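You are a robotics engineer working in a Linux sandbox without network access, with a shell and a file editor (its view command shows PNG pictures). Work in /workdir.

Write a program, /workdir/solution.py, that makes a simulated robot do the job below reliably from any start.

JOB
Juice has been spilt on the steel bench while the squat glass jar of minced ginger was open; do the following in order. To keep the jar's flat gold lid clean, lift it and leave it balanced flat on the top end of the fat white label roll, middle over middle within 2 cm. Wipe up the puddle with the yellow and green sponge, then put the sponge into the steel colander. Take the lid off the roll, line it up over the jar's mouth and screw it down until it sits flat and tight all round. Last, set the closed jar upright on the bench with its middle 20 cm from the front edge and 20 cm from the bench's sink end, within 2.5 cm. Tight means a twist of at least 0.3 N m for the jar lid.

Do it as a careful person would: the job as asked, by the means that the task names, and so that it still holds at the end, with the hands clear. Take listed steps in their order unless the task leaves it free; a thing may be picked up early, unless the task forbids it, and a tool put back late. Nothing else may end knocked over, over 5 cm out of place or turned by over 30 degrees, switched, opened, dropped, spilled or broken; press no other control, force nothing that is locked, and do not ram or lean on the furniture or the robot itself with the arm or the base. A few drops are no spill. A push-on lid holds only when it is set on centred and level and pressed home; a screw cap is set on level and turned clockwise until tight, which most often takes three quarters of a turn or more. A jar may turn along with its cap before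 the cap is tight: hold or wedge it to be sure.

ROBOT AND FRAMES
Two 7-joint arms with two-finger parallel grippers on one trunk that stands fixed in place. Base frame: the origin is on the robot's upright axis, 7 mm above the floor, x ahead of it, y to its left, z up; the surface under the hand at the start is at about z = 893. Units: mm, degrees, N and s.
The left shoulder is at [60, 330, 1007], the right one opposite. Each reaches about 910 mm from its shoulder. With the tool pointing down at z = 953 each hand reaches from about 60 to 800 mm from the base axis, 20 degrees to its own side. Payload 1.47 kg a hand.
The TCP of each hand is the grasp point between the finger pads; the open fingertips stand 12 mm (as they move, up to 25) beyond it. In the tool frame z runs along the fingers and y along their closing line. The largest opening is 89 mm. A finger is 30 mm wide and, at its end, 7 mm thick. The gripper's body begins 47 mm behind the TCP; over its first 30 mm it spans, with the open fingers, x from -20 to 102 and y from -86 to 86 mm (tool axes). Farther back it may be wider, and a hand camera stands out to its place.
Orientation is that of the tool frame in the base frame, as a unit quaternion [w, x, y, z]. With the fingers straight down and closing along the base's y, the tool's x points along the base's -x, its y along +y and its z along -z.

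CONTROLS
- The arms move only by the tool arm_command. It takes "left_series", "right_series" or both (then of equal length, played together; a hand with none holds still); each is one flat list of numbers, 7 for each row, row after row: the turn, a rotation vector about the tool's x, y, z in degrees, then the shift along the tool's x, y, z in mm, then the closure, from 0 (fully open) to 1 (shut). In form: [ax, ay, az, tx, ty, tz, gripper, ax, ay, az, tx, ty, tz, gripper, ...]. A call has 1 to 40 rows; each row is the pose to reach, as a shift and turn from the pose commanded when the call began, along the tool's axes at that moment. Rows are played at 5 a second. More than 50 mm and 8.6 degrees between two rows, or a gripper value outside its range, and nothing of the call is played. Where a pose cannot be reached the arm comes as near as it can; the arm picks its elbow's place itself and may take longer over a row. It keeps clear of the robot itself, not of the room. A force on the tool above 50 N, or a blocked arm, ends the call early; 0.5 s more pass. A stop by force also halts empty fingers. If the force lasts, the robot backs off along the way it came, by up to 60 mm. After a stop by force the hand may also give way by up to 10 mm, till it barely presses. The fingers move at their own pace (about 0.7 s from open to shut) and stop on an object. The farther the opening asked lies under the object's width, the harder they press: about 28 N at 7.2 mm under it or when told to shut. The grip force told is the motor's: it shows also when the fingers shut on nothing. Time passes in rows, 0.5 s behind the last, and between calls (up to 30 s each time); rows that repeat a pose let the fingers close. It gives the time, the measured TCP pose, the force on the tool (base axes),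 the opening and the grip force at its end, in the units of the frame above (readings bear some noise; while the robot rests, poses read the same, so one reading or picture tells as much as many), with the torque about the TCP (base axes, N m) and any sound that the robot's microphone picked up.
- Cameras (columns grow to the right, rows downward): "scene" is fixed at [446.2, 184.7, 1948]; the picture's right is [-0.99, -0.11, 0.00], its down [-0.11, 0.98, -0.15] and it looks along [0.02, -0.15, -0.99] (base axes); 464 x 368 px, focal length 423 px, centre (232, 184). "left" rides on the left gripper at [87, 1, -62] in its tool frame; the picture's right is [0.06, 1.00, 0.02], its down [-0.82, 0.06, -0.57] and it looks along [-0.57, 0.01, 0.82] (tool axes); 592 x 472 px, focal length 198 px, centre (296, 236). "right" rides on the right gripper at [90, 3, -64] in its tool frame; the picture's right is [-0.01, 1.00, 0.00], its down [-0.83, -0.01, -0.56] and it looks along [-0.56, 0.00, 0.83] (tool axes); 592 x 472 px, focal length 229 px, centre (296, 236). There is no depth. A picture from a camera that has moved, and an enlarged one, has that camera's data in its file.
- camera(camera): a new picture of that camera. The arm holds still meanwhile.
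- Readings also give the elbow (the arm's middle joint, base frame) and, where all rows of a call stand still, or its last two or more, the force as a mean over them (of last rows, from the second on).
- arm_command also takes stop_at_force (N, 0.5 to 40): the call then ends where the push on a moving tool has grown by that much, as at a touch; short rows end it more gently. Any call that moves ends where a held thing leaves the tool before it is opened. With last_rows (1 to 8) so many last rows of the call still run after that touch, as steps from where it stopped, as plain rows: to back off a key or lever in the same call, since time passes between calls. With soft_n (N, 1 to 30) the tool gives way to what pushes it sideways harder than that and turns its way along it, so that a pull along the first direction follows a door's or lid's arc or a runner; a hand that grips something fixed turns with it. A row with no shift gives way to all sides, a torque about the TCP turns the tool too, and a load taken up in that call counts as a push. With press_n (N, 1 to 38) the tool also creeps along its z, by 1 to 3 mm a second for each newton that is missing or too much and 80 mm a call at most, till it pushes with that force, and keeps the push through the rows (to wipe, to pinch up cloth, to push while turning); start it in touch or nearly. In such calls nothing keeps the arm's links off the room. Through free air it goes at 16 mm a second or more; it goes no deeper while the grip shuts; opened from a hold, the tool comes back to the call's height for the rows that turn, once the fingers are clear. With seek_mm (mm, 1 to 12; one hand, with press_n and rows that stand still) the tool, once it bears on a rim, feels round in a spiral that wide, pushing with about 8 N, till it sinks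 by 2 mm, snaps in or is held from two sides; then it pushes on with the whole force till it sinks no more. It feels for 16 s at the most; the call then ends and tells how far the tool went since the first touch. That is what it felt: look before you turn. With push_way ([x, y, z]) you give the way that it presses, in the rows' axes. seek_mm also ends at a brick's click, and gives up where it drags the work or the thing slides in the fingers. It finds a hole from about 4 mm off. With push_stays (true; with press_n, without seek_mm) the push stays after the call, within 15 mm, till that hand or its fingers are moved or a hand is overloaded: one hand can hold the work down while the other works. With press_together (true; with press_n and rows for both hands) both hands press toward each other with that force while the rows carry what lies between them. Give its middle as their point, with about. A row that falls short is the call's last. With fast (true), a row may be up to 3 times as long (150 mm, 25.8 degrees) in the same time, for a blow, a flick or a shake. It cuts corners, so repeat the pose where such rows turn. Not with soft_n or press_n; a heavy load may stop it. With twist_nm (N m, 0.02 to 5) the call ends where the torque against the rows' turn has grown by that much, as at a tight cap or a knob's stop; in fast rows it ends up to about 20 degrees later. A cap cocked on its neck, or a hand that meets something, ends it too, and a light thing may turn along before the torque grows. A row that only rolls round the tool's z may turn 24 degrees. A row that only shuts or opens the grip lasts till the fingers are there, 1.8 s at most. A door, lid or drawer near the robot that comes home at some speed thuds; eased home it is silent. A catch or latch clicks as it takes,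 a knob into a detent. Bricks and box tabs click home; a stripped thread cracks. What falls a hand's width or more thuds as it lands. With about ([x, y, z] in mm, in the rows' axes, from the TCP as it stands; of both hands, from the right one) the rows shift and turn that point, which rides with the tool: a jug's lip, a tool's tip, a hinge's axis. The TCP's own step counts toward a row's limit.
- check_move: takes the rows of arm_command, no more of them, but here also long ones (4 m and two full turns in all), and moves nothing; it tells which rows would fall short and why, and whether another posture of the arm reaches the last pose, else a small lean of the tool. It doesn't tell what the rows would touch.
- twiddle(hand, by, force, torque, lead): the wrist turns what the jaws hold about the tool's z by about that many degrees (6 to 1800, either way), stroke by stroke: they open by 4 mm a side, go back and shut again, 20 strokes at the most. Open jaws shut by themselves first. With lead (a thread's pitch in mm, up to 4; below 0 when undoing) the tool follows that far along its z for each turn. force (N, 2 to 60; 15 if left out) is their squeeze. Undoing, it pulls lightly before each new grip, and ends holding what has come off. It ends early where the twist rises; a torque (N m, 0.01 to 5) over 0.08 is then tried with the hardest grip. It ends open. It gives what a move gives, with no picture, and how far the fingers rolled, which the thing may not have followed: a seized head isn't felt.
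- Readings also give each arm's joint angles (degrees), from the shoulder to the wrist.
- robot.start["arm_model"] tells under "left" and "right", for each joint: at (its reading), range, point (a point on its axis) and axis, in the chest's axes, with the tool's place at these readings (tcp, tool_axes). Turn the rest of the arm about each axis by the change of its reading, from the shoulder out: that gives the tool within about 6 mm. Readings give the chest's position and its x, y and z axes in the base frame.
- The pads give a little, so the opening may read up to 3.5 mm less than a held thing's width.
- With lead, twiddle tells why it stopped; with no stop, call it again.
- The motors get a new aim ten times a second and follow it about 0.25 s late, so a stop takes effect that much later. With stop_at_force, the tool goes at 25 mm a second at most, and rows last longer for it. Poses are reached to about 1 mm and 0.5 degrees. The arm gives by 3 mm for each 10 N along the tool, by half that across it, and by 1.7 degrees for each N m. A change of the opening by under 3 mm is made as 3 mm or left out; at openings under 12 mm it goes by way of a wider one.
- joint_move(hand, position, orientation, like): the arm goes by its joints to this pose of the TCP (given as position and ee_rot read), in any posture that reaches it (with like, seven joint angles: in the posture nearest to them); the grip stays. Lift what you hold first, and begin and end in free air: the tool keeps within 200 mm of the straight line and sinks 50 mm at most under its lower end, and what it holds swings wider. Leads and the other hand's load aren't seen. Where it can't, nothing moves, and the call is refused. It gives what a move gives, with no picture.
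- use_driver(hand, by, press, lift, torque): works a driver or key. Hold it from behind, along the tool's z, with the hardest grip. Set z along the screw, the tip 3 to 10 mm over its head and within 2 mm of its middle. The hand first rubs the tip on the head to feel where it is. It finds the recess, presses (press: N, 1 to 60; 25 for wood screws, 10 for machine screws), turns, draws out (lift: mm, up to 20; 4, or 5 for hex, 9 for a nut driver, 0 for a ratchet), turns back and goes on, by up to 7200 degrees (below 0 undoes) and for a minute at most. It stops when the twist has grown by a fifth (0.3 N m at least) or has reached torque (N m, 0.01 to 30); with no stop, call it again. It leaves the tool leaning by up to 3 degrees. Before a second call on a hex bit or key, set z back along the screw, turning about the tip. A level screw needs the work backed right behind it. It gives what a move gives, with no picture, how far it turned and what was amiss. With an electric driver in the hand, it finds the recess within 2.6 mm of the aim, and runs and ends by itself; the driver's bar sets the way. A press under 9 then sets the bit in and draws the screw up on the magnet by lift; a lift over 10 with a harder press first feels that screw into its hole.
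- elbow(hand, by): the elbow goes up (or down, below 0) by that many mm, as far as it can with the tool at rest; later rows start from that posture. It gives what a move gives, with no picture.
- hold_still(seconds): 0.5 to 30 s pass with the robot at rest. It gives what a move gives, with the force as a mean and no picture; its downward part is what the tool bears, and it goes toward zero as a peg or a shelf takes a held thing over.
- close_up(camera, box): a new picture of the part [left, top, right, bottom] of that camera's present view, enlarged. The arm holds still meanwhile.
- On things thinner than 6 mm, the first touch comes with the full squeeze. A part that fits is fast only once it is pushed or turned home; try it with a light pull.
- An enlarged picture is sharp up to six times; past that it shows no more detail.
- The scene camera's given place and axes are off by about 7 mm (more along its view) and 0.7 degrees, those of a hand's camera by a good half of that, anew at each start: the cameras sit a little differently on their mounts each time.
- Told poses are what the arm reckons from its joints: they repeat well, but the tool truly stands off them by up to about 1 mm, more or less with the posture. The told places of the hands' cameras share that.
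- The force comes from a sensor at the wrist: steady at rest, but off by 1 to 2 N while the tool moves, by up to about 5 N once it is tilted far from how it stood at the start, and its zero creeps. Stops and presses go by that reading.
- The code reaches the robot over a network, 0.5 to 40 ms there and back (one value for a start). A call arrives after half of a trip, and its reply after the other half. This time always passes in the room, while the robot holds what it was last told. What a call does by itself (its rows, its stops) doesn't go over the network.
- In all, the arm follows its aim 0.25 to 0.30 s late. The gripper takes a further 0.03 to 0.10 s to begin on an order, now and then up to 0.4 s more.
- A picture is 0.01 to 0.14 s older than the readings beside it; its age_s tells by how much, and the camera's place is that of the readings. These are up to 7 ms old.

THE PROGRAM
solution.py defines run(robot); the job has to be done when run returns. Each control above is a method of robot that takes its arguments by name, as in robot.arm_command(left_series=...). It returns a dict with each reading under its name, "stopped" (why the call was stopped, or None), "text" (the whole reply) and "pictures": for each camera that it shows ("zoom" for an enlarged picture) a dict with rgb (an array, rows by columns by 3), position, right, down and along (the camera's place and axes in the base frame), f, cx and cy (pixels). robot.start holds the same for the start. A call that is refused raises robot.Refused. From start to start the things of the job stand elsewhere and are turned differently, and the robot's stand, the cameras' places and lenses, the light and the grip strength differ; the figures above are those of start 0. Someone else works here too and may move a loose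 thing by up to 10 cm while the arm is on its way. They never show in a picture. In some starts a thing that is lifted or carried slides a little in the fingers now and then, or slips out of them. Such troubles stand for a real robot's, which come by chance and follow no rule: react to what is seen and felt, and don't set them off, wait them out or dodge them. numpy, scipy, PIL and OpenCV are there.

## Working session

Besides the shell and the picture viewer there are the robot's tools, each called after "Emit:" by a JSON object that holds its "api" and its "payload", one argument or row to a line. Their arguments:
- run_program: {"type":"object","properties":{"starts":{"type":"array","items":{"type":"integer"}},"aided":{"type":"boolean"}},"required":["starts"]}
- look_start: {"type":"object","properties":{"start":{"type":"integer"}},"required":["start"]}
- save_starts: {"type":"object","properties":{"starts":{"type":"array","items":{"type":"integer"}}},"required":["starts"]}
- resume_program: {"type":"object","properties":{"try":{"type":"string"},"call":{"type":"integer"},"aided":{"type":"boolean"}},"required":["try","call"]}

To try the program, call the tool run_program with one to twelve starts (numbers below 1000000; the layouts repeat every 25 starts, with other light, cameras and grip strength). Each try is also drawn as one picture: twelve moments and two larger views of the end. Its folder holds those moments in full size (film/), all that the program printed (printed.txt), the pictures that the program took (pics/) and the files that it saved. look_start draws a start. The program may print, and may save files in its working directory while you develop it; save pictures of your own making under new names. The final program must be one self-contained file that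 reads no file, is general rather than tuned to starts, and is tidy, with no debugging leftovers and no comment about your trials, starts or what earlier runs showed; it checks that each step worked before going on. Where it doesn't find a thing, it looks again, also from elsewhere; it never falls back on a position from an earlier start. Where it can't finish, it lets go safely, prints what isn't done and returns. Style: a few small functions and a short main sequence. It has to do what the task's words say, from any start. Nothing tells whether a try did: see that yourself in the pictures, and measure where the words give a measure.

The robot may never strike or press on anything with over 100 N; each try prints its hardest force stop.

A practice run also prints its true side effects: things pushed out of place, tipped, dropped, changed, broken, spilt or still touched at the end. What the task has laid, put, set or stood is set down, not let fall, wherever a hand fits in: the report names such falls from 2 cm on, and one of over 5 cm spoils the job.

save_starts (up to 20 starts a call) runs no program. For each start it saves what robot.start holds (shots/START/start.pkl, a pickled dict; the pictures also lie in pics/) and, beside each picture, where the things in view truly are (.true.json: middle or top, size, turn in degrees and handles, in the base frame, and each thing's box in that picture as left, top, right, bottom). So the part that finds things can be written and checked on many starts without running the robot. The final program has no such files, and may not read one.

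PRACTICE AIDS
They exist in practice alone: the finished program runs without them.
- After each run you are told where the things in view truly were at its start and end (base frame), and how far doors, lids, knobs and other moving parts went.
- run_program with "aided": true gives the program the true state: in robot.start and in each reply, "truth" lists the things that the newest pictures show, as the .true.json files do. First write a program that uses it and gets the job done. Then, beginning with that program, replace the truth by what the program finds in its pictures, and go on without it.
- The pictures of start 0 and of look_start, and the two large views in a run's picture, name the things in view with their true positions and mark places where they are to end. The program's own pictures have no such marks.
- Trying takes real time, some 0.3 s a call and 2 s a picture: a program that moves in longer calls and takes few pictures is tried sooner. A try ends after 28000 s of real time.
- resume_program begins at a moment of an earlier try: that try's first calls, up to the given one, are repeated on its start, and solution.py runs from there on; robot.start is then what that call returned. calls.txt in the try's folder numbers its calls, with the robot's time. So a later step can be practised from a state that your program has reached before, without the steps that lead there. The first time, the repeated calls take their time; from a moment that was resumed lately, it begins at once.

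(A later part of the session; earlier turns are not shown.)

```bash
cd /workdir; cat -n dev/main.py | sed -n 1,520p
```

```text
     1	"""Rests a jar's lid on a label roll, wipes up a puddle, closes the jar and sets it in its place.
     2	
     3	Lengths are in mm and angles in degrees. Heights count from the bench top. A thing's place is
     4	its foot, the middle of its underside. A pose is [x, y, z, yaw, lean]: the TCP, the hand's turn
     5	about the upright, and its lean about the closing line (above 0 its camera goes down).
     6	"""
     7	from collections import namedtuple
     8	
     9	import cv2
    10	import numpy as np
    11	from scipy import ndimage
    12	from scipy.optimize import differential_evolution, minimize
    13	from scipy.spatial.transform import Rotation
    14	
    15	BENCH_GUESS = 897.0
    16	LID_R, LID_H = 28.5, 11.2
    17	SEATS = {None: 0.0, "roll": 53.7, "jar": 43.0}      # height of the loose lid's foot, by what it lies on
    18	SHUT_LID = 39.8                                     # height of the lid's foot on the shut jar
    19	TIGHT = 0.65                                        # N m
    20	GOAL = (200.0, 200.0)                               # from the front edge and from the sink end
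    21	
    22	
    23	class Trouble(Exception):
    24	    """Something didn't go as it should."""
    25	
    26	
    27	class LostSight(Trouble):
    28	    """A thing isn't where it was thought to be."""
    29	
    30	
    31	def require(condition, complaint):
    32	    if not condition:
    33	        raise Trouble(complaint)
    34	
    35	
    36	def at_height(point, z):
    37	    xy = np.asarray(point, float)[..., :2]
    38	    return np.concatenate([xy, np.full(xy.shape[:-1] + (1,), z)], -1)
    39	
    40	
    41	def apart(a, b):
    42	    return np.linalg.norm(np.asarray(a)[..., :2] - np.asarray(b)[..., :2], axis=-1)
    43	
    44	
    45	def heading(degrees):
    46	    angle = np.radians(degrees)
    47	    return np.stack([np.cos(angle), np.sin(angle), 0 * angle], -1)
    48	
    49	
    50	def bearing(vector):
    51	    return np.degrees(np.arctan2(vector[..., 1], vector[..., 0]))
    52	
    53	
    54	def ramp(x, zero, one):
    55	    return np.clip((x - zero) / (one - zero), 0, 1)
    56	
    57	
    58	# ------------------------------------------------------------------------------------- seeing
    59	
    60	CELL = 2.0
    61	GRID = np.stack(np.meshgrid(np.arange(110, 900, CELL), np.arange(-470, 540, CELL), indexing="ij"), -1)
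    62	
    63	
    64	class View:
    65	    """A picture as log brightness, and as redness and yellowness against its usual grey."""
    66	
    67	    def __init__(self, shot, shift, turn=(0, 0, 0)):
    68	        self.eye = np.array(shot["position"]) + shift
    69	        self.axes = Rotation.from_rotvec(turn).apply([shot["right"], shot["down"], shot["along"]])
    70	        self.f, self.middle = shot["f"], np.array([shot["cx"], shot["cy"]]) - 0.5
    71	        rgb = cv2.GaussianBlur(np.float32(shot["rgb"]), (0, 0), 0.7)
    72	        r, g, b = np.moveaxis(np.log(rgb + 10), -1, 0)
    73	        self.image = np.dstack([(r + g + b) / 3, r - g, g - b])
    74	        well_lit = (rgb.max(-1) < 215) & (rgb.min(-1) > 50)
    75	        if well_lit.any():
    76	            self.image[..., 1:] -= np.median(self.image[well_lit][::7, 1:], 0)
    77	
    78	    def pixel(self, points):
    79	        seen = (points - self.eye) @ self.axes.T
    80	        return seen[..., :2] / np.maximum(seen[..., 2:], 1) * self.f + self.middle
    81	
    82	    def sample(self, points):
    83	        uv = np.float32(np.clip(self.pixel(points), -9, 9999))
    84	        return cv2.remap(self.image, uv, None, cv2.INTER_LINEAR, borderValue=(np.nan,) * 3)
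    85	
    86	    def lifted(self, points, by):
    87	        """The points that look the same from here and lie higher by so much."""
    88	        return points + (self.eye - points) * by / (self.eye[2] - points[..., 2:])
    89	
    90	
    91	def band(inner, outer):
    92	    cells = int(outer / CELL) + 1
    93	    x, y = np.mgrid[-cells:cells + 1, -cells:cells + 1] * CELL
    94	    inside = (np.hypot(x, y) >= inner) & (np.hypot(x, y) <= outer)
    95	    return inside / inside.sum(), np.arctan2(y, x)
    96	
    97	
    98	def share(mask, inner, outer):
    99	    """For each cell of a plan, how much of a ring round it is filled by the mask."""
   100	    return cv2.filter2D(np.float32(np.nan_to_num(mask)), -1, band(inner, outer)[0])
   101	
   102	
   103	def roundness(plan, *radii):
   104	    """For each cell of a plan, how well edges run round it at these radii."""
   105	    gx, gy = np.nan_to_num(np.gradient(plan * np.float32([1, 1.5, 1.5]), axis=(0, 1)))
   106	    power = (gx * gx + gy * gy).sum(-1) + 0.02 ** 2
   107	    cos, sin = (gx * gx - gy * gy).sum(-1) / power, 2 * (gx * gy).sum(-1) / power
   108	    rings = [cv2.filter2D(cos, -1, weight * np.cos(2 * angle)) + cv2.filter2D(sin, -1, weight * np.sin(2 * angle))
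   109	             for weight, angle in (band(radius - 2.5, radius + 2.5) for radius in radii)]
   110	    return np.prod(np.maximum(rings, 0), 0) ** (1 / len(radii))
   111	
   112	
   113	def like_lid(plan):
   114	    _, red, yellow = np.moveaxis(plan, -1, 0)
   115	    gold = ramp(yellow, 0.06, 0.13) * ramp(yellow, 0.6, 0.45) * ramp(red, -0.1, -0.03) * ramp(red, 0.2, 0.14)
   116	    return roundness(plan, LID_R) * share(gold, 0, 23) * (1 - share(gold, 36, 44))
   117	
   118	
   119	def like_jar(plan):
   120	    _, red, yellow = np.moveaxis(plan, -1, 0)
   121	    ginger, label = ramp(yellow + red, 0.35, 0.55) * ramp(red, 0.06, 0.13), ramp(red, -0.05, -0.15)
   122	    filled = ramp(share(ginger, 0, 26), 0.05, 0.4) * (1 - share(ginger, 38, 48))
   123	    return np.sqrt(roundness(plan, 27.5)) * filled * ramp(share(label, 26, 42), -0.03, 0.03)
   124	
   125	
   126	def like_roll(plan):
   127	    return roundness(plan, 26, 13) * share(ramp(np.hypot(plan[..., 1], plan[..., 2]), 0.22, 0.15), 0, 23)
   128	
   129	
   130	def like_sponge(plan):
   131	    foam = np.maximum(ramp(plan[..., 1], -0.15, -0.27), 0.7 * ramp(plan[..., 2] - plan[..., 1], 0.35, 0.5))
   132	    return share(foam, 0, 36) - share(foam, 58, 70)
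   133	
   134	
   135	def shows_sponge(view, point):
   136	    _, red, yellow = np.median(view.sample(point + np.mgrid[-12:13:4, -12:13:4, 0:1].T[0]), (0, 1))
   137	    return red < -0.15 or yellow - red > 0.35
   138	
   139	
   140	def like_colander(plan):
   141	    return roundness(plan, 117)
   142	
   143	
   144	def like_juice(plan):
   145	    light, red, yellow = np.moveaxis(np.nan_to_num(plan), -1, 0)
   146	    return ramp(red + yellow, 0.06, 0.14) * ramp(np.minimum(red, yellow), -0.01, 0.02) * (light > 3.9)
   147	
   148	
   149	# face: the height of what is looked for. fit: the least that counts as a match of its edges.
   150	# rings: its edges, each as radius, height and the arc that shows, counted from the side towards
   151	# the camera. tips: the fingertips' height in a grasp.
   152	Kind = namedtuple("Kind", "radius height face like fit rings width tips", defaults=(None, None))
   153	KINDS = {
   154	    "lid": Kind(LID_R, LID_H, 11, like_lid, 0.68,
   155	                [(27.9, 10.8, 120, 240), (28.2, 10.2, -120, 120), (28.6, 0.2, -70, 70)], 56.5, 1.7),
   156	    "jar": Kind(33.5, 48, 37, like_jar, 0.8,
   157	                [(28.3, 35.8, -80, 80), (28.3, 36.8, 100, 260), (25.3, 37.2, -90, 90), (25.3, 35.8, 90, 270)], 66, 4),
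   158	    "roll": Kind(26, 62, 62, like_roll, 0.8, [(25.9, 62, 0, 360), (12.9, 62, 0, 360), (11, 62, 0, 360)]),
   159	    "sponge": Kind(50, 31, 28, like_sponge, 0.8, None, 60, 11),
   160	    "colander": Kind(120, 125, 124, like_colander, 0.5, [(118, 124, 0, 360), (110, 124, 0, 360)]),
   161	}
   162	LID = KINDS["lid"]
   163	HOLLOW = LID._replace(height=2.9, rings=[(26.2, 2.0, 115, 245)])   # the floor that an upturned lid shows
   164	
   165	
   166	def spot(views, name, height, odds):
   167	    """Where the views agree best that the thing stands, and how well. odds weighs each cell."""
   168	    plans = [view.sample(at_height(GRID, height + KINDS[name].face)) for view in views]
   169	    scores = [KINDS[name].like(plan) for plan in plans]
   170	    total = sum(cv2.dilate(score, np.ones((9, 9))) + 0.05 * score for score in scores)
   171	    total = odds * total / np.maximum(sum(np.isfinite(plan[..., 0]) for plan in plans), len(views) / 1.5)
   172	    best = np.unravel_index(total.argmax(), total.shape)
   173	    return at_height(GRID[best], height), total[best]
   174	
   175	
   176	def outline(kind, towards):
   177	    """Points on a thing's edges, from its foot, and the directions in which the edges run."""
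   178	    edges = []
   179	    if kind.rings is None:
   180	        for side, out, half in ((0, 48.5, 22), (90, 33.5, 38), (180, 48.5, 22), (270, 33.5, 38)):
   181	            edges += [(out * heading(side) + along * heading(side + 90) + [0, 0, kind.face], heading(side + 90))
   182	                      for along in range(-half, half + 1, 2)]
   183	    else:
   184	        for radius, z, first, last in kind.rings:
   185	            edges += [(radius * heading(angle) + [0, 0, z], heading(angle + 90))
   186	                      for angle in towards + np.arange(first + 2.5, last, 5.0)]
   187	    return np.swapaxes(edges, 0, 1)
   188	
   189	
   190	def trace(view, kind, foot, slack):
   191	    """Lays a thing's outline on a view's edges, shifting (3) and turning (3) it by up to slack.
   192	
   193	    Returns its foot, its turn as a rotation vector, and how well it fits (about 1 when all does).
   194	    """
   195	    gy, gx = np.gradient(cv2.GaussianBlur(view.image, (0, 0), 1.0) * np.float32([1, 1.5, 1.5]), axis=(0, 1))
   196	    strength = 0.5 * (gx * gx + gy * gy).sum(-1, keepdims=True) ** 0.9 + 0.01 ** 2
   197	    sharp = np.dstack([(gx * gx - gy * gy).sum(-1), 2 * (gx * gy).sum(-1)]) / strength
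   198	    soft = cv2.GaussianBlur(sharp, (0, 0), 1.5) + cv2.GaussianBlur(sharp, (0, 0), 6.0)
   199	    points, runs = outline(kind, bearing(view.eye - foot))
   200	    free = np.diag(slack)[np.nonzero(slack)]
   201	
   202	    def misfit(trials, edges):
   203	        moves = np.atleast_2d(trials.T) @ free
   204	        turns = Rotation.from_rotvec(moves[:, 3:], degrees=True).as_matrix().swapaxes(1, 2)
   205	        placed = points @ turns + (foot + moves[:, :3])[:, None]
   206	        uv = view.pixel(placed)
   207	        du, dv = np.moveaxis(view.pixel(placed + runs @ turns) - uv, -1, 0)
   208	        cos, sin = np.moveaxis(cv2.remap(edges, np.float32(uv), None, cv2.INTER_LINEAR), -1, 0)
   209	        return np.mean((cos * (du * du - dv * dv) + sin * 2 * du * dv) / (du * du + dv * dv), -1)
   210	
   211	    rough = differential_evolution(misfit, [(-1, 1)] * len(free), (soft,), popsize=80, maxiter=60, seed=1,
   212	                                   polish=False, vectorized=True, updating="deferred").x
   213	    fine = minimize(lambda trial: misfit(trial, sharp)[0], rough, method="Nelder-Mead",
   214	                    options={"initial_simplex": rough + 0.03 * np.eye(len(free) + 1, len(free))})
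   215	    move = fine.x @ free
   216	    return foot + move[:3], move[3:], -fine.fun
   217	
   218	
   219	def find_corner(views):
   220	    """The bench's front corner at the sink end, the heading to its back, and how well they fit."""
   221	    deep, wide = np.arange(110, 620, CELL), np.arange(-540, 300, CELL)
   222	    found = []
   223	    for turn in np.arange(-12, 12.1, 0.5):
   224	        points = deep[:, None, None] * heading(turn) + wide[None, :, None] * heading(turn + 90)
   225	        score = 0
   226	        for view in views:
   227	            across, along = np.nan_to_num(np.linalg.norm(np.gradient(view.sample(points), axis=(0, 1)), axis=-1))
   228	            grain = (across - along) / (across + along + 0.03)
   229	            front = ndimage.uniform_filter1d(grain, 200, axis=1, origin=-100, mode="constant")
   230	            end = ndimage.uniform_filter1d(-grain, 100, axis=0, origin=-50, mode="constant")
   231	            fit = np.sqrt(np.maximum(front, 0) * np.maximum(end, 0))[:130, :200]
   232	            score = score + ndimage.maximum_filter(fit, 3) + 0.2 * ndimage.gaussian_filter(fit, 1.5)
   233	        best = np.unravel_index(score.argmax(), score.shape)
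   234	        found.append((points[best], turn, score[best] / len(views)))
   235	    return max(found, key=lambda corner: corner[2])
   236	
   237	
   238	# ------------------------------------------------------------------------------------- moving
   239	
   240	REACH = 638.0                                       # from the shoulder to the wrist
   241	SHUT_TIPS = 24.1                                    # shut fingertips, beyond the TCP
   242	HAND_PARTS = np.array(                              # balls in the tool's frame: x, y, z, radius
   243	    [[0, side * y, z, radius] for side in (-1, 1) for y, z, radius in ((42, 6, 13), (48, -22, 17), (66, -55, 22))]
   244	    + [[0, 0, -80, 33], [0, 0, -125, 42], [0, 0, -175, 42], [0, 0, -240, 55],
   245	       [-40, 0, -100, 20], [55, 0, -100, 22], [93, 0, -81, 25]], float)
   246	
   247	
   248	def tool_axes(poses):
   249	    angles = np.asarray(poses, float)[..., 3:] * [1, -1] + [0, 180]
   250	    axes = Rotation.from_euler("ZY", angles.reshape(-1, 2), degrees=True).as_matrix()
   251	    return axes.reshape(angles.shape[:-1] + (3, 3))
   252	
   253	
   254	def pose_for(point, in_tool, yaw, lean=0.0):
   255	    """The pose that brings a point of the tool's frame to a point in the room."""
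   256	    pose = np.array([*point, yaw, lean], float)
   257	    return shifted(pose, -tool_axes(pose) @ in_tool)
   258	
   259	
   260	def shifted(poses, by):
   261	    return poses + np.array([*by, 0, 0])
   262	
   263	
   264	def raised(poses, by):
   265	    return shifted(poses, (0, 0, by))
   266	
   267	
   268	def grasp_pose(name, foot, yaw, lean=0.0):
   269	    """A leaning hand grips nearer to the low corners of its fingertips."""
   270	    height = KINDS[name].tips + 9 * abs(np.sin(np.radians(lean)))
   271	    return pose_for(foot + [0, 0, height], [np.clip(0.4 * lean, -6, 6), 0, 21.5], yaw, lean)
   272	
   273	
   274	def in_steps(poses, pace, turn=7.5):
   275	    """The way through these poses in short steps, without the first pose."""
   276	    legs = []
   277	    for a, b in zip(poses, poses[1:]):
   278	        count = int(max(np.linalg.norm((b - a)[:3]) / pace, np.linalg.norm((b - a)[3:]) / turn)) + 1
   279	        legs.append(np.linspace(a, b, count + 1)[1:])
   280	    return np.concatenate(legs)
   281	
   282	
   283	class Hand:
   284	    """An arm with its gripper and its camera."""
   285	
   286	    def __init__(self, robot, side):
   287	        self.robot, self.side = robot, side
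   288	        self.sign = 1 if side == "left" else -1
   289	        self.shoulder = np.array([60.0, 330.0 * self.sign, 1007.0])
   290	        self.bench, self.calibrated = BENCH_GUESS, False
   291	        self.camera_error = np.zeros(6)             # shift and turn (radians) in the tool's frame
   292	        self.closure, self.holds = 0.0, None
   293	        self.load_foot, self.level = None, 0.0      # the load's foot in the tool; the lean that levels it
   294	        self.read(robot.start)
   295	
   296	    def read(self, reply):
   297	        position, (w, x, y, z) = np.array(reply[self.side + "_position"]), reply[self.side + "_ee_rot"]
   298	        self.axes = Rotation.from_quat([x, y, z, w]).as_matrix()
   299	        yaw = bearing(self.axes[:, 1]) - 90
   300	        lean = np.degrees(np.arctan2(self.axes[:, 2] @ heading(yaw), -self.axes[2, 2]))
   301	        self.pose = raised(np.array([*position, self.unwound(position, yaw), lean]), -self.bench)
   302	        self.force, self.torque = np.array(reply[self.side + "_force"]), np.array(reply[self.side + "_torque"])
   303	        self.width = reply[self.side + "_gripper_width"]
   304	
   305	    def outward(self, points):
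   306	        return bearing(np.asarray(points)[..., :2] - self.shoulder[:2])
   307	
   308	    def unwound(self, point, yaw):
   309	        """The yaw counted on from the wrist's stop, where the camera stands towards the shoulder."""
   310	        return self.outward(point) + (yaw - self.outward(point)) % 360
   311	
   312	    def yaws(self, point):
   313	        return self.outward(point) + np.arange(30, 331, 15)
   314	
   315	    def overreach(self, poses):
   316	        along = tool_axes(poses)[..., 2]
   317	        wrist = raised(poses, self.bench)[..., :3] - 247 * along - self.shoulder
   318	        stretch = np.hypot((wrist * along).sum(-1), np.linalg.norm(np.cross(wrist, along), axis=-1) - 76)
   319	        return np.maximum(stretch - REACH, 0)
   320	
   321	    def within_reach(self, poses):
   322	        poses = np.array(poses)
   323	        for _ in range(6):
   324	            poses[..., :3] -= self.overreach(poses)[..., None] * heading(self.outward(poses))
   325	        poses[..., 3] = np.clip(poses[..., 3], self.outward(poses) + 24, self.outward(poses) + 336)
   326	        return poses
   327	
   328	    def play(self, rows, **options):
   329	        """Plays rows of turn and shift; tells whether something stopped them."""
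   330	        series = [float(value) for row in rows for value in (*row, self.closure)]
   331	        reply = self.robot.arm_command(**{self.side + "_series": series}, **options)
   332	        self.read(reply)
   333	        require("out of reach" not in reply["text"], "a pose is out of reach")
   334	        return bool(reply["stopped"])
   335	
   336	    def follow(self, way, **options):
   337	        for part in np.array_split(way, (len(way) + 39) // 40):
   338	            turns = Rotation.from_matrix(self.axes.T @ tool_axes(part)).as_rotvec(degrees=True)
   339	            if self.play(np.hstack([turns, (part[:, :3] - self.pose[:3]) @ self.axes]), **options):
   340	                return True
   341	        return False
   342	
   343	    def go(self, *poses, pace=35.0, **options):
   344	        require(not self.follow(in_steps([self.pose, *poses], pace), **options), "the hand was stopped on its way")
   345	
   346	    def ease(self, *poses):
   347	        self.go(*poses, pace=10, stop_at_force=6)
   348	
   349	    def feel(self, pose, force=3.0):
   350	        """Creeps towards a pose; tells whether it touched something."""
   351	        return self.follow(in_steps([self.pose, pose], 1.5, 2.0), stop_at_force=force)
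   352	
   353	    def twist(self, by, pace, **options):
   354	        """Rolls the tool clockwise, as seen from behind it."""
   355	        angles = np.linspace(0, by, int(abs(by) / pace) + 2)[1:]
   356	        return self.play([(0, 0, angle, 0, 0, 0) for angle in angles], **options)
   357	
   358	    def grip(self, opening):
   359	        self.closure = max(1 - opening / 89, 0)
   360	        self.play([np.zeros(6)])
   361	
   362	    def view_of(self, shot):
   363	        return View(shot, self.axes @ self.camera_error[:3] - [0, 0, self.bench], self.axes @ self.camera_error[3:])
   364	
   365	    def look(self):
   366	        return self.view_of(self.robot.camera(camera=self.side)["pictures"][self.side])
   367	
   368	    def measure(self, view, kind, foot, slack):
   369	        """Traces a thing in an enlarged part of the present view."""
   370	        middle = foot + [0, 0, kind.face]
   371	        half = view.f * (kind.radius + slack[0] + 5) / max((middle - view.eye) @ view.axes[2], 50)
   372	        size = np.array(view.image.shape[1::-1])
   373	        half = size / 2 * min(2 * half / size[1], 1)
   374	        centre = np.clip(view.pixel(middle), half, size - half)
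   375	        box = [int(edge) for edge in (*(centre - half), *(centre + half))]
   376	        return trace(self.view_of(self.robot.close_up(camera=self.side, box=box)["pictures"]["zoom"]), kind, foot, slack)
   377	
   378	
   379	class Workplace:
   380	    """The two hands, and what is known of the things on the bench."""
   381	
   382	    def __init__(self, robot):
   383	        self.robot = robot
   384	        self.hands = self.left, self.right = Hand(robot, "left"), Hand(robot, "right")
   385	        self.places, self.doubts, self.on_bench = {}, [], list(KINDS)
   386	        self.under_lid = self.puddle = self.goal = None
   387	        self.chance = np.random.default_rng(0)
   388	
   389	    # --- where things are
   390	
   391	    def note(self, name, place):
   392	        """Notes where a thing stands. The lid and what it lies on go together."""
   393	        self.places[name] = at_height(place, 0)
   394	        if self.under_lid and name in ("lid", self.under_lid):
   395	            self.places.update({self.under_lid: at_height(place, 0), "lid": at_height(place, SEATS[self.under_lid])})
   396	
   397	    def loaded_hand(self):
   398	        return next((hand for hand in self.hands if hand.holds), None)
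   399	
   400	    def odds(self, name):
   401	        """A thing is likelier near where it was, and less likely where a close look didn't find it."""
   402	        odds = 1 - 0.5 * ramp(apart(GRID, self.places[name]), 30, 300) if name in self.places else 1.0
   403	        for doubted, place in self.doubts:
   404	            odds = odds * np.where((doubted == name) & (apart(GRID, place) < 30), 0.75, 1)
   405	        return odds
   406	
   407	    def overview(self, forward=0, lean=0):
   408	        views = []
   409	        for hand in sorted(self.hands, key=lambda hand: hand.sign * hand.pose[1]):
   410	            post = np.array([340 + forward, 190 * hand.sign, 290])
   411	            self.travel(hand, np.array([*post, hand.outward(post) + 180 - 148 * hand.sign, lean]))
   412	            views.append(hand.look())
   413	        return views + [View(self.robot.camera(camera="scene")["pictures"]["scene"], [0, 0, -self.left.bench])]
   414	
   415	    def sightings(self, views, names):
   416	        """The places of those things that the views show, and what the lid lies on."""
   417	        found = {name: spot(views, name, 0, self.odds(name)) for name in names}
   418	        under = min(("roll", "jar"), key=lambda name: found[name][1] if name in found else np.inf)
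   419	        if "lid" in found and under in self.places:
   420	            aloft = spot(views, "lid", SEATS[under], self.odds(under) * (1.5 if under == self.under_lid else 1))
   421	            if aloft[1] > max(found["lid"][1], found[under][1]):
   422	                found["lid"] = found[under] = aloft
   423	        places = {name: foot for name, (foot, score) in found.items() if score > 0.25}
   424	        return places, under if "lid" in places and places["lid"][2] else None
   425	
   426	    def survey(self):
   427	        """Finds all that stands on the bench, from further places if need be."""
   428	        names = [name for name in self.on_bench if name not in (self.left.holds, self.right.holds)]
   429	        missing = set(names)
   430	        for forward, lean in ((0, 10), (130, 10), (-40, 0)):
   431	            places, under = self.sightings(self.overview(forward, lean), names)
   432	            if "lid" in missing & set(places):
   433	                self.under_lid = under
   434	            for name in missing & set(places):
   435	                known = self.places.get(name)
   436	                self.note(name, known if known is not None and apart(known, places[name]) < 20 else places[name])
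   437	            missing -= set(places)
   438	            if not missing:
   439	                return
   440	        require(missing <= set(self.places), "can't find the " + " and the ".join(missing))
   441	
   442	    def locate(self, hand, name):
   443	        """Measures a thing with a hand's camera. Returns its foot and its turn as they were seen."""
   444	        view, known, kind = hand.look(), self.places[name], KINDS[name]
   445	        slack = {"sponge": (30, 30, 4, 0, 0, 100), "colander": (25, 25, 8, 0, 0, 0)}.get(name, (14, 14, 5, 0, 0, 0))
   446	        if name == "lid" and self.under_lid:
   447	            slack = (10, 10, 6, 6, 6, 0)
   448	        elif not hand.calibrated:
   449	            slack = (25, 25, 25, *slack[3:])
   450	        foot, turn, fit = hand.measure(view, kind, known, slack)
   451	        if fit < kind.fit * 1.25:
   452	            guess, _ = spot([view], name, known[2], self.odds(name))
   453	            foot, turn, fit = max((foot, turn, fit), hand.measure(view, kind, guess, slack), key=lambda found: found[2])
   454	        if fit < kind.fit:
   455	            self.doubts.append((name, known))
   456	            raise LostSight(f"the {name} isn't where it was seen")
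   457	        self.note(name, view.lifted(foot + [0, 0, kind.face], known[2] - foot[2]))
   458	        require(apart(self.places[name], known) < 40, f"the {name} has moved")
   459	        return foot, turn
   460	
   461	    def inspect(self, hand, name, pose):
   462	        """Takes a hand, turned as in the pose, to where it sees the thing past its load, and measures it."""
   463	        face = self.places[name] + [0, 0, KINDS[name].face]
   464	        self.make_room(hand)
   465	        self.travel(hand, hand.within_reach(pose_for(face, [8, 0, 118 if hand.holds else 90], *pose[3:])))
   466	        return self.locate(hand, name)
   467	
   468	    def juice(self, view):
   469	        """How much each cell of the bench looks like juice, but for where things or their reflections show."""
   470	        cells = at_height(GRID, 0)
   471	        wet = like_juice(view.sample(cells))
   472	        for name, foot in self.places.items():
   473	            for height in np.linspace(-1, 1, 7) * (foot[2] + KINDS[name].height):
   474	                wet[apart(view.lifted(cells, height), foot) < KINDS[name].radius + 8] = 0
   475	        return wet
   476	
   477	    # --- keeping clear
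   478	
   479	    def crowding(self, hand, poses, but=()):
   480	        """For each pose, how badly the hand and its load come near to the other things."""
   481	        parts, radii = poses[..., None, :3] + HAND_PARTS[:, :3] @ tool_axes(poses).swapaxes(-1, -2), HAND_PARTS[:, 3]
   482	        if hand.holds:
   483	            radii = np.append(radii, KINDS[hand.holds].radius)
   484	            load = poses[..., :3] + tool_axes(poses) @ hand.load_foot + [0, 0, radii[-1]]
   485	            parts = np.concatenate([parts, load[..., None, :]], -2)
   486	            but = [*but, hand.holds] + ["lid"] * (hand.holds == self.under_lid)
   487	        cost = np.zeros(poses.shape[:-1])
   488	        for name, foot in self.places.items():
   489	            if name not in but:
   490	                beside = apart(parts, foot) - radii - KINDS[name].radius
   491	                above = parts[..., 2] - radii - foot[2] - KINDS[name].height
   492	                room = 50 if name == "colander" else 22     # its handles stand out by 30
   493	                cost = cost + (np.maximum(np.minimum(1 - beside / room, 1 - above / 18), 0) ** 2).max(-1)
   494	        return cost
   495	
   496	    def best(self, hand, poses, but=()):
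   497	        """The pose that is roomiest and easiest to come down to, with its cost."""
   498	        poses = np.array(poses)
   499	        ways = np.stack([raised(poses, by) for by in (0, 30, 80)], 1)
   500	        overreach, wound = hand.overreach(ways), poses[:, 3] - hand.outward(poses) - 180
   501	        cost = 100 * self.crowding(hand, ways, but).sum(1) + 0.5 * overreach[:, 2] + 0.5 * abs(poses[:, 4])
   502	        cost += 0.03 * abs(wound + 135 * hand.sign) + 0.01 * apart(poses, hand.shoulder) + self.chance.random(len(poses))
   503	        cost[(overreach[:, 1] > 0) | (abs(wound) > 155)] = np.inf
   504	        return cost.min(), poses[cost.argmin()]
   505	
   506	    def choose(self, hands, poses_of, but=()):
   507	        """The best of these hands with the best of its poses."""
   508	        (cost, pose), hand = min(((self.best(hand, poses_of(hand), but), hand) for hand in hands), key=lambda c: c[0][0])
   509	        require(np.isfinite(cost), "no hand reaches there")
   510	        return hand, pose
   511	
   512	    def travel(self, hand, goal, but=()):
   513	        """Goes to a pose by the lowest and shortest way that keeps clear of the things."""
   514	        start, ways = hand.pose, []
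   515	        sideways = heading(bearing(goal - start) + 90)
   516	        for level in min(start[2], goal[2]) + np.array([0, 30, 60, 90, 130, 170]):
   517	            up, over = (raised(pose, max(level - pose[2], 0)) for pose in (start, goal))
   518	            for bulge in (0, -70, 70, -140, 140):
   519	                middle = shifted((up + over) / 2, bulge * sideways)
   520	                if bulge == 0 or 300 < middle[0] < 600:
```

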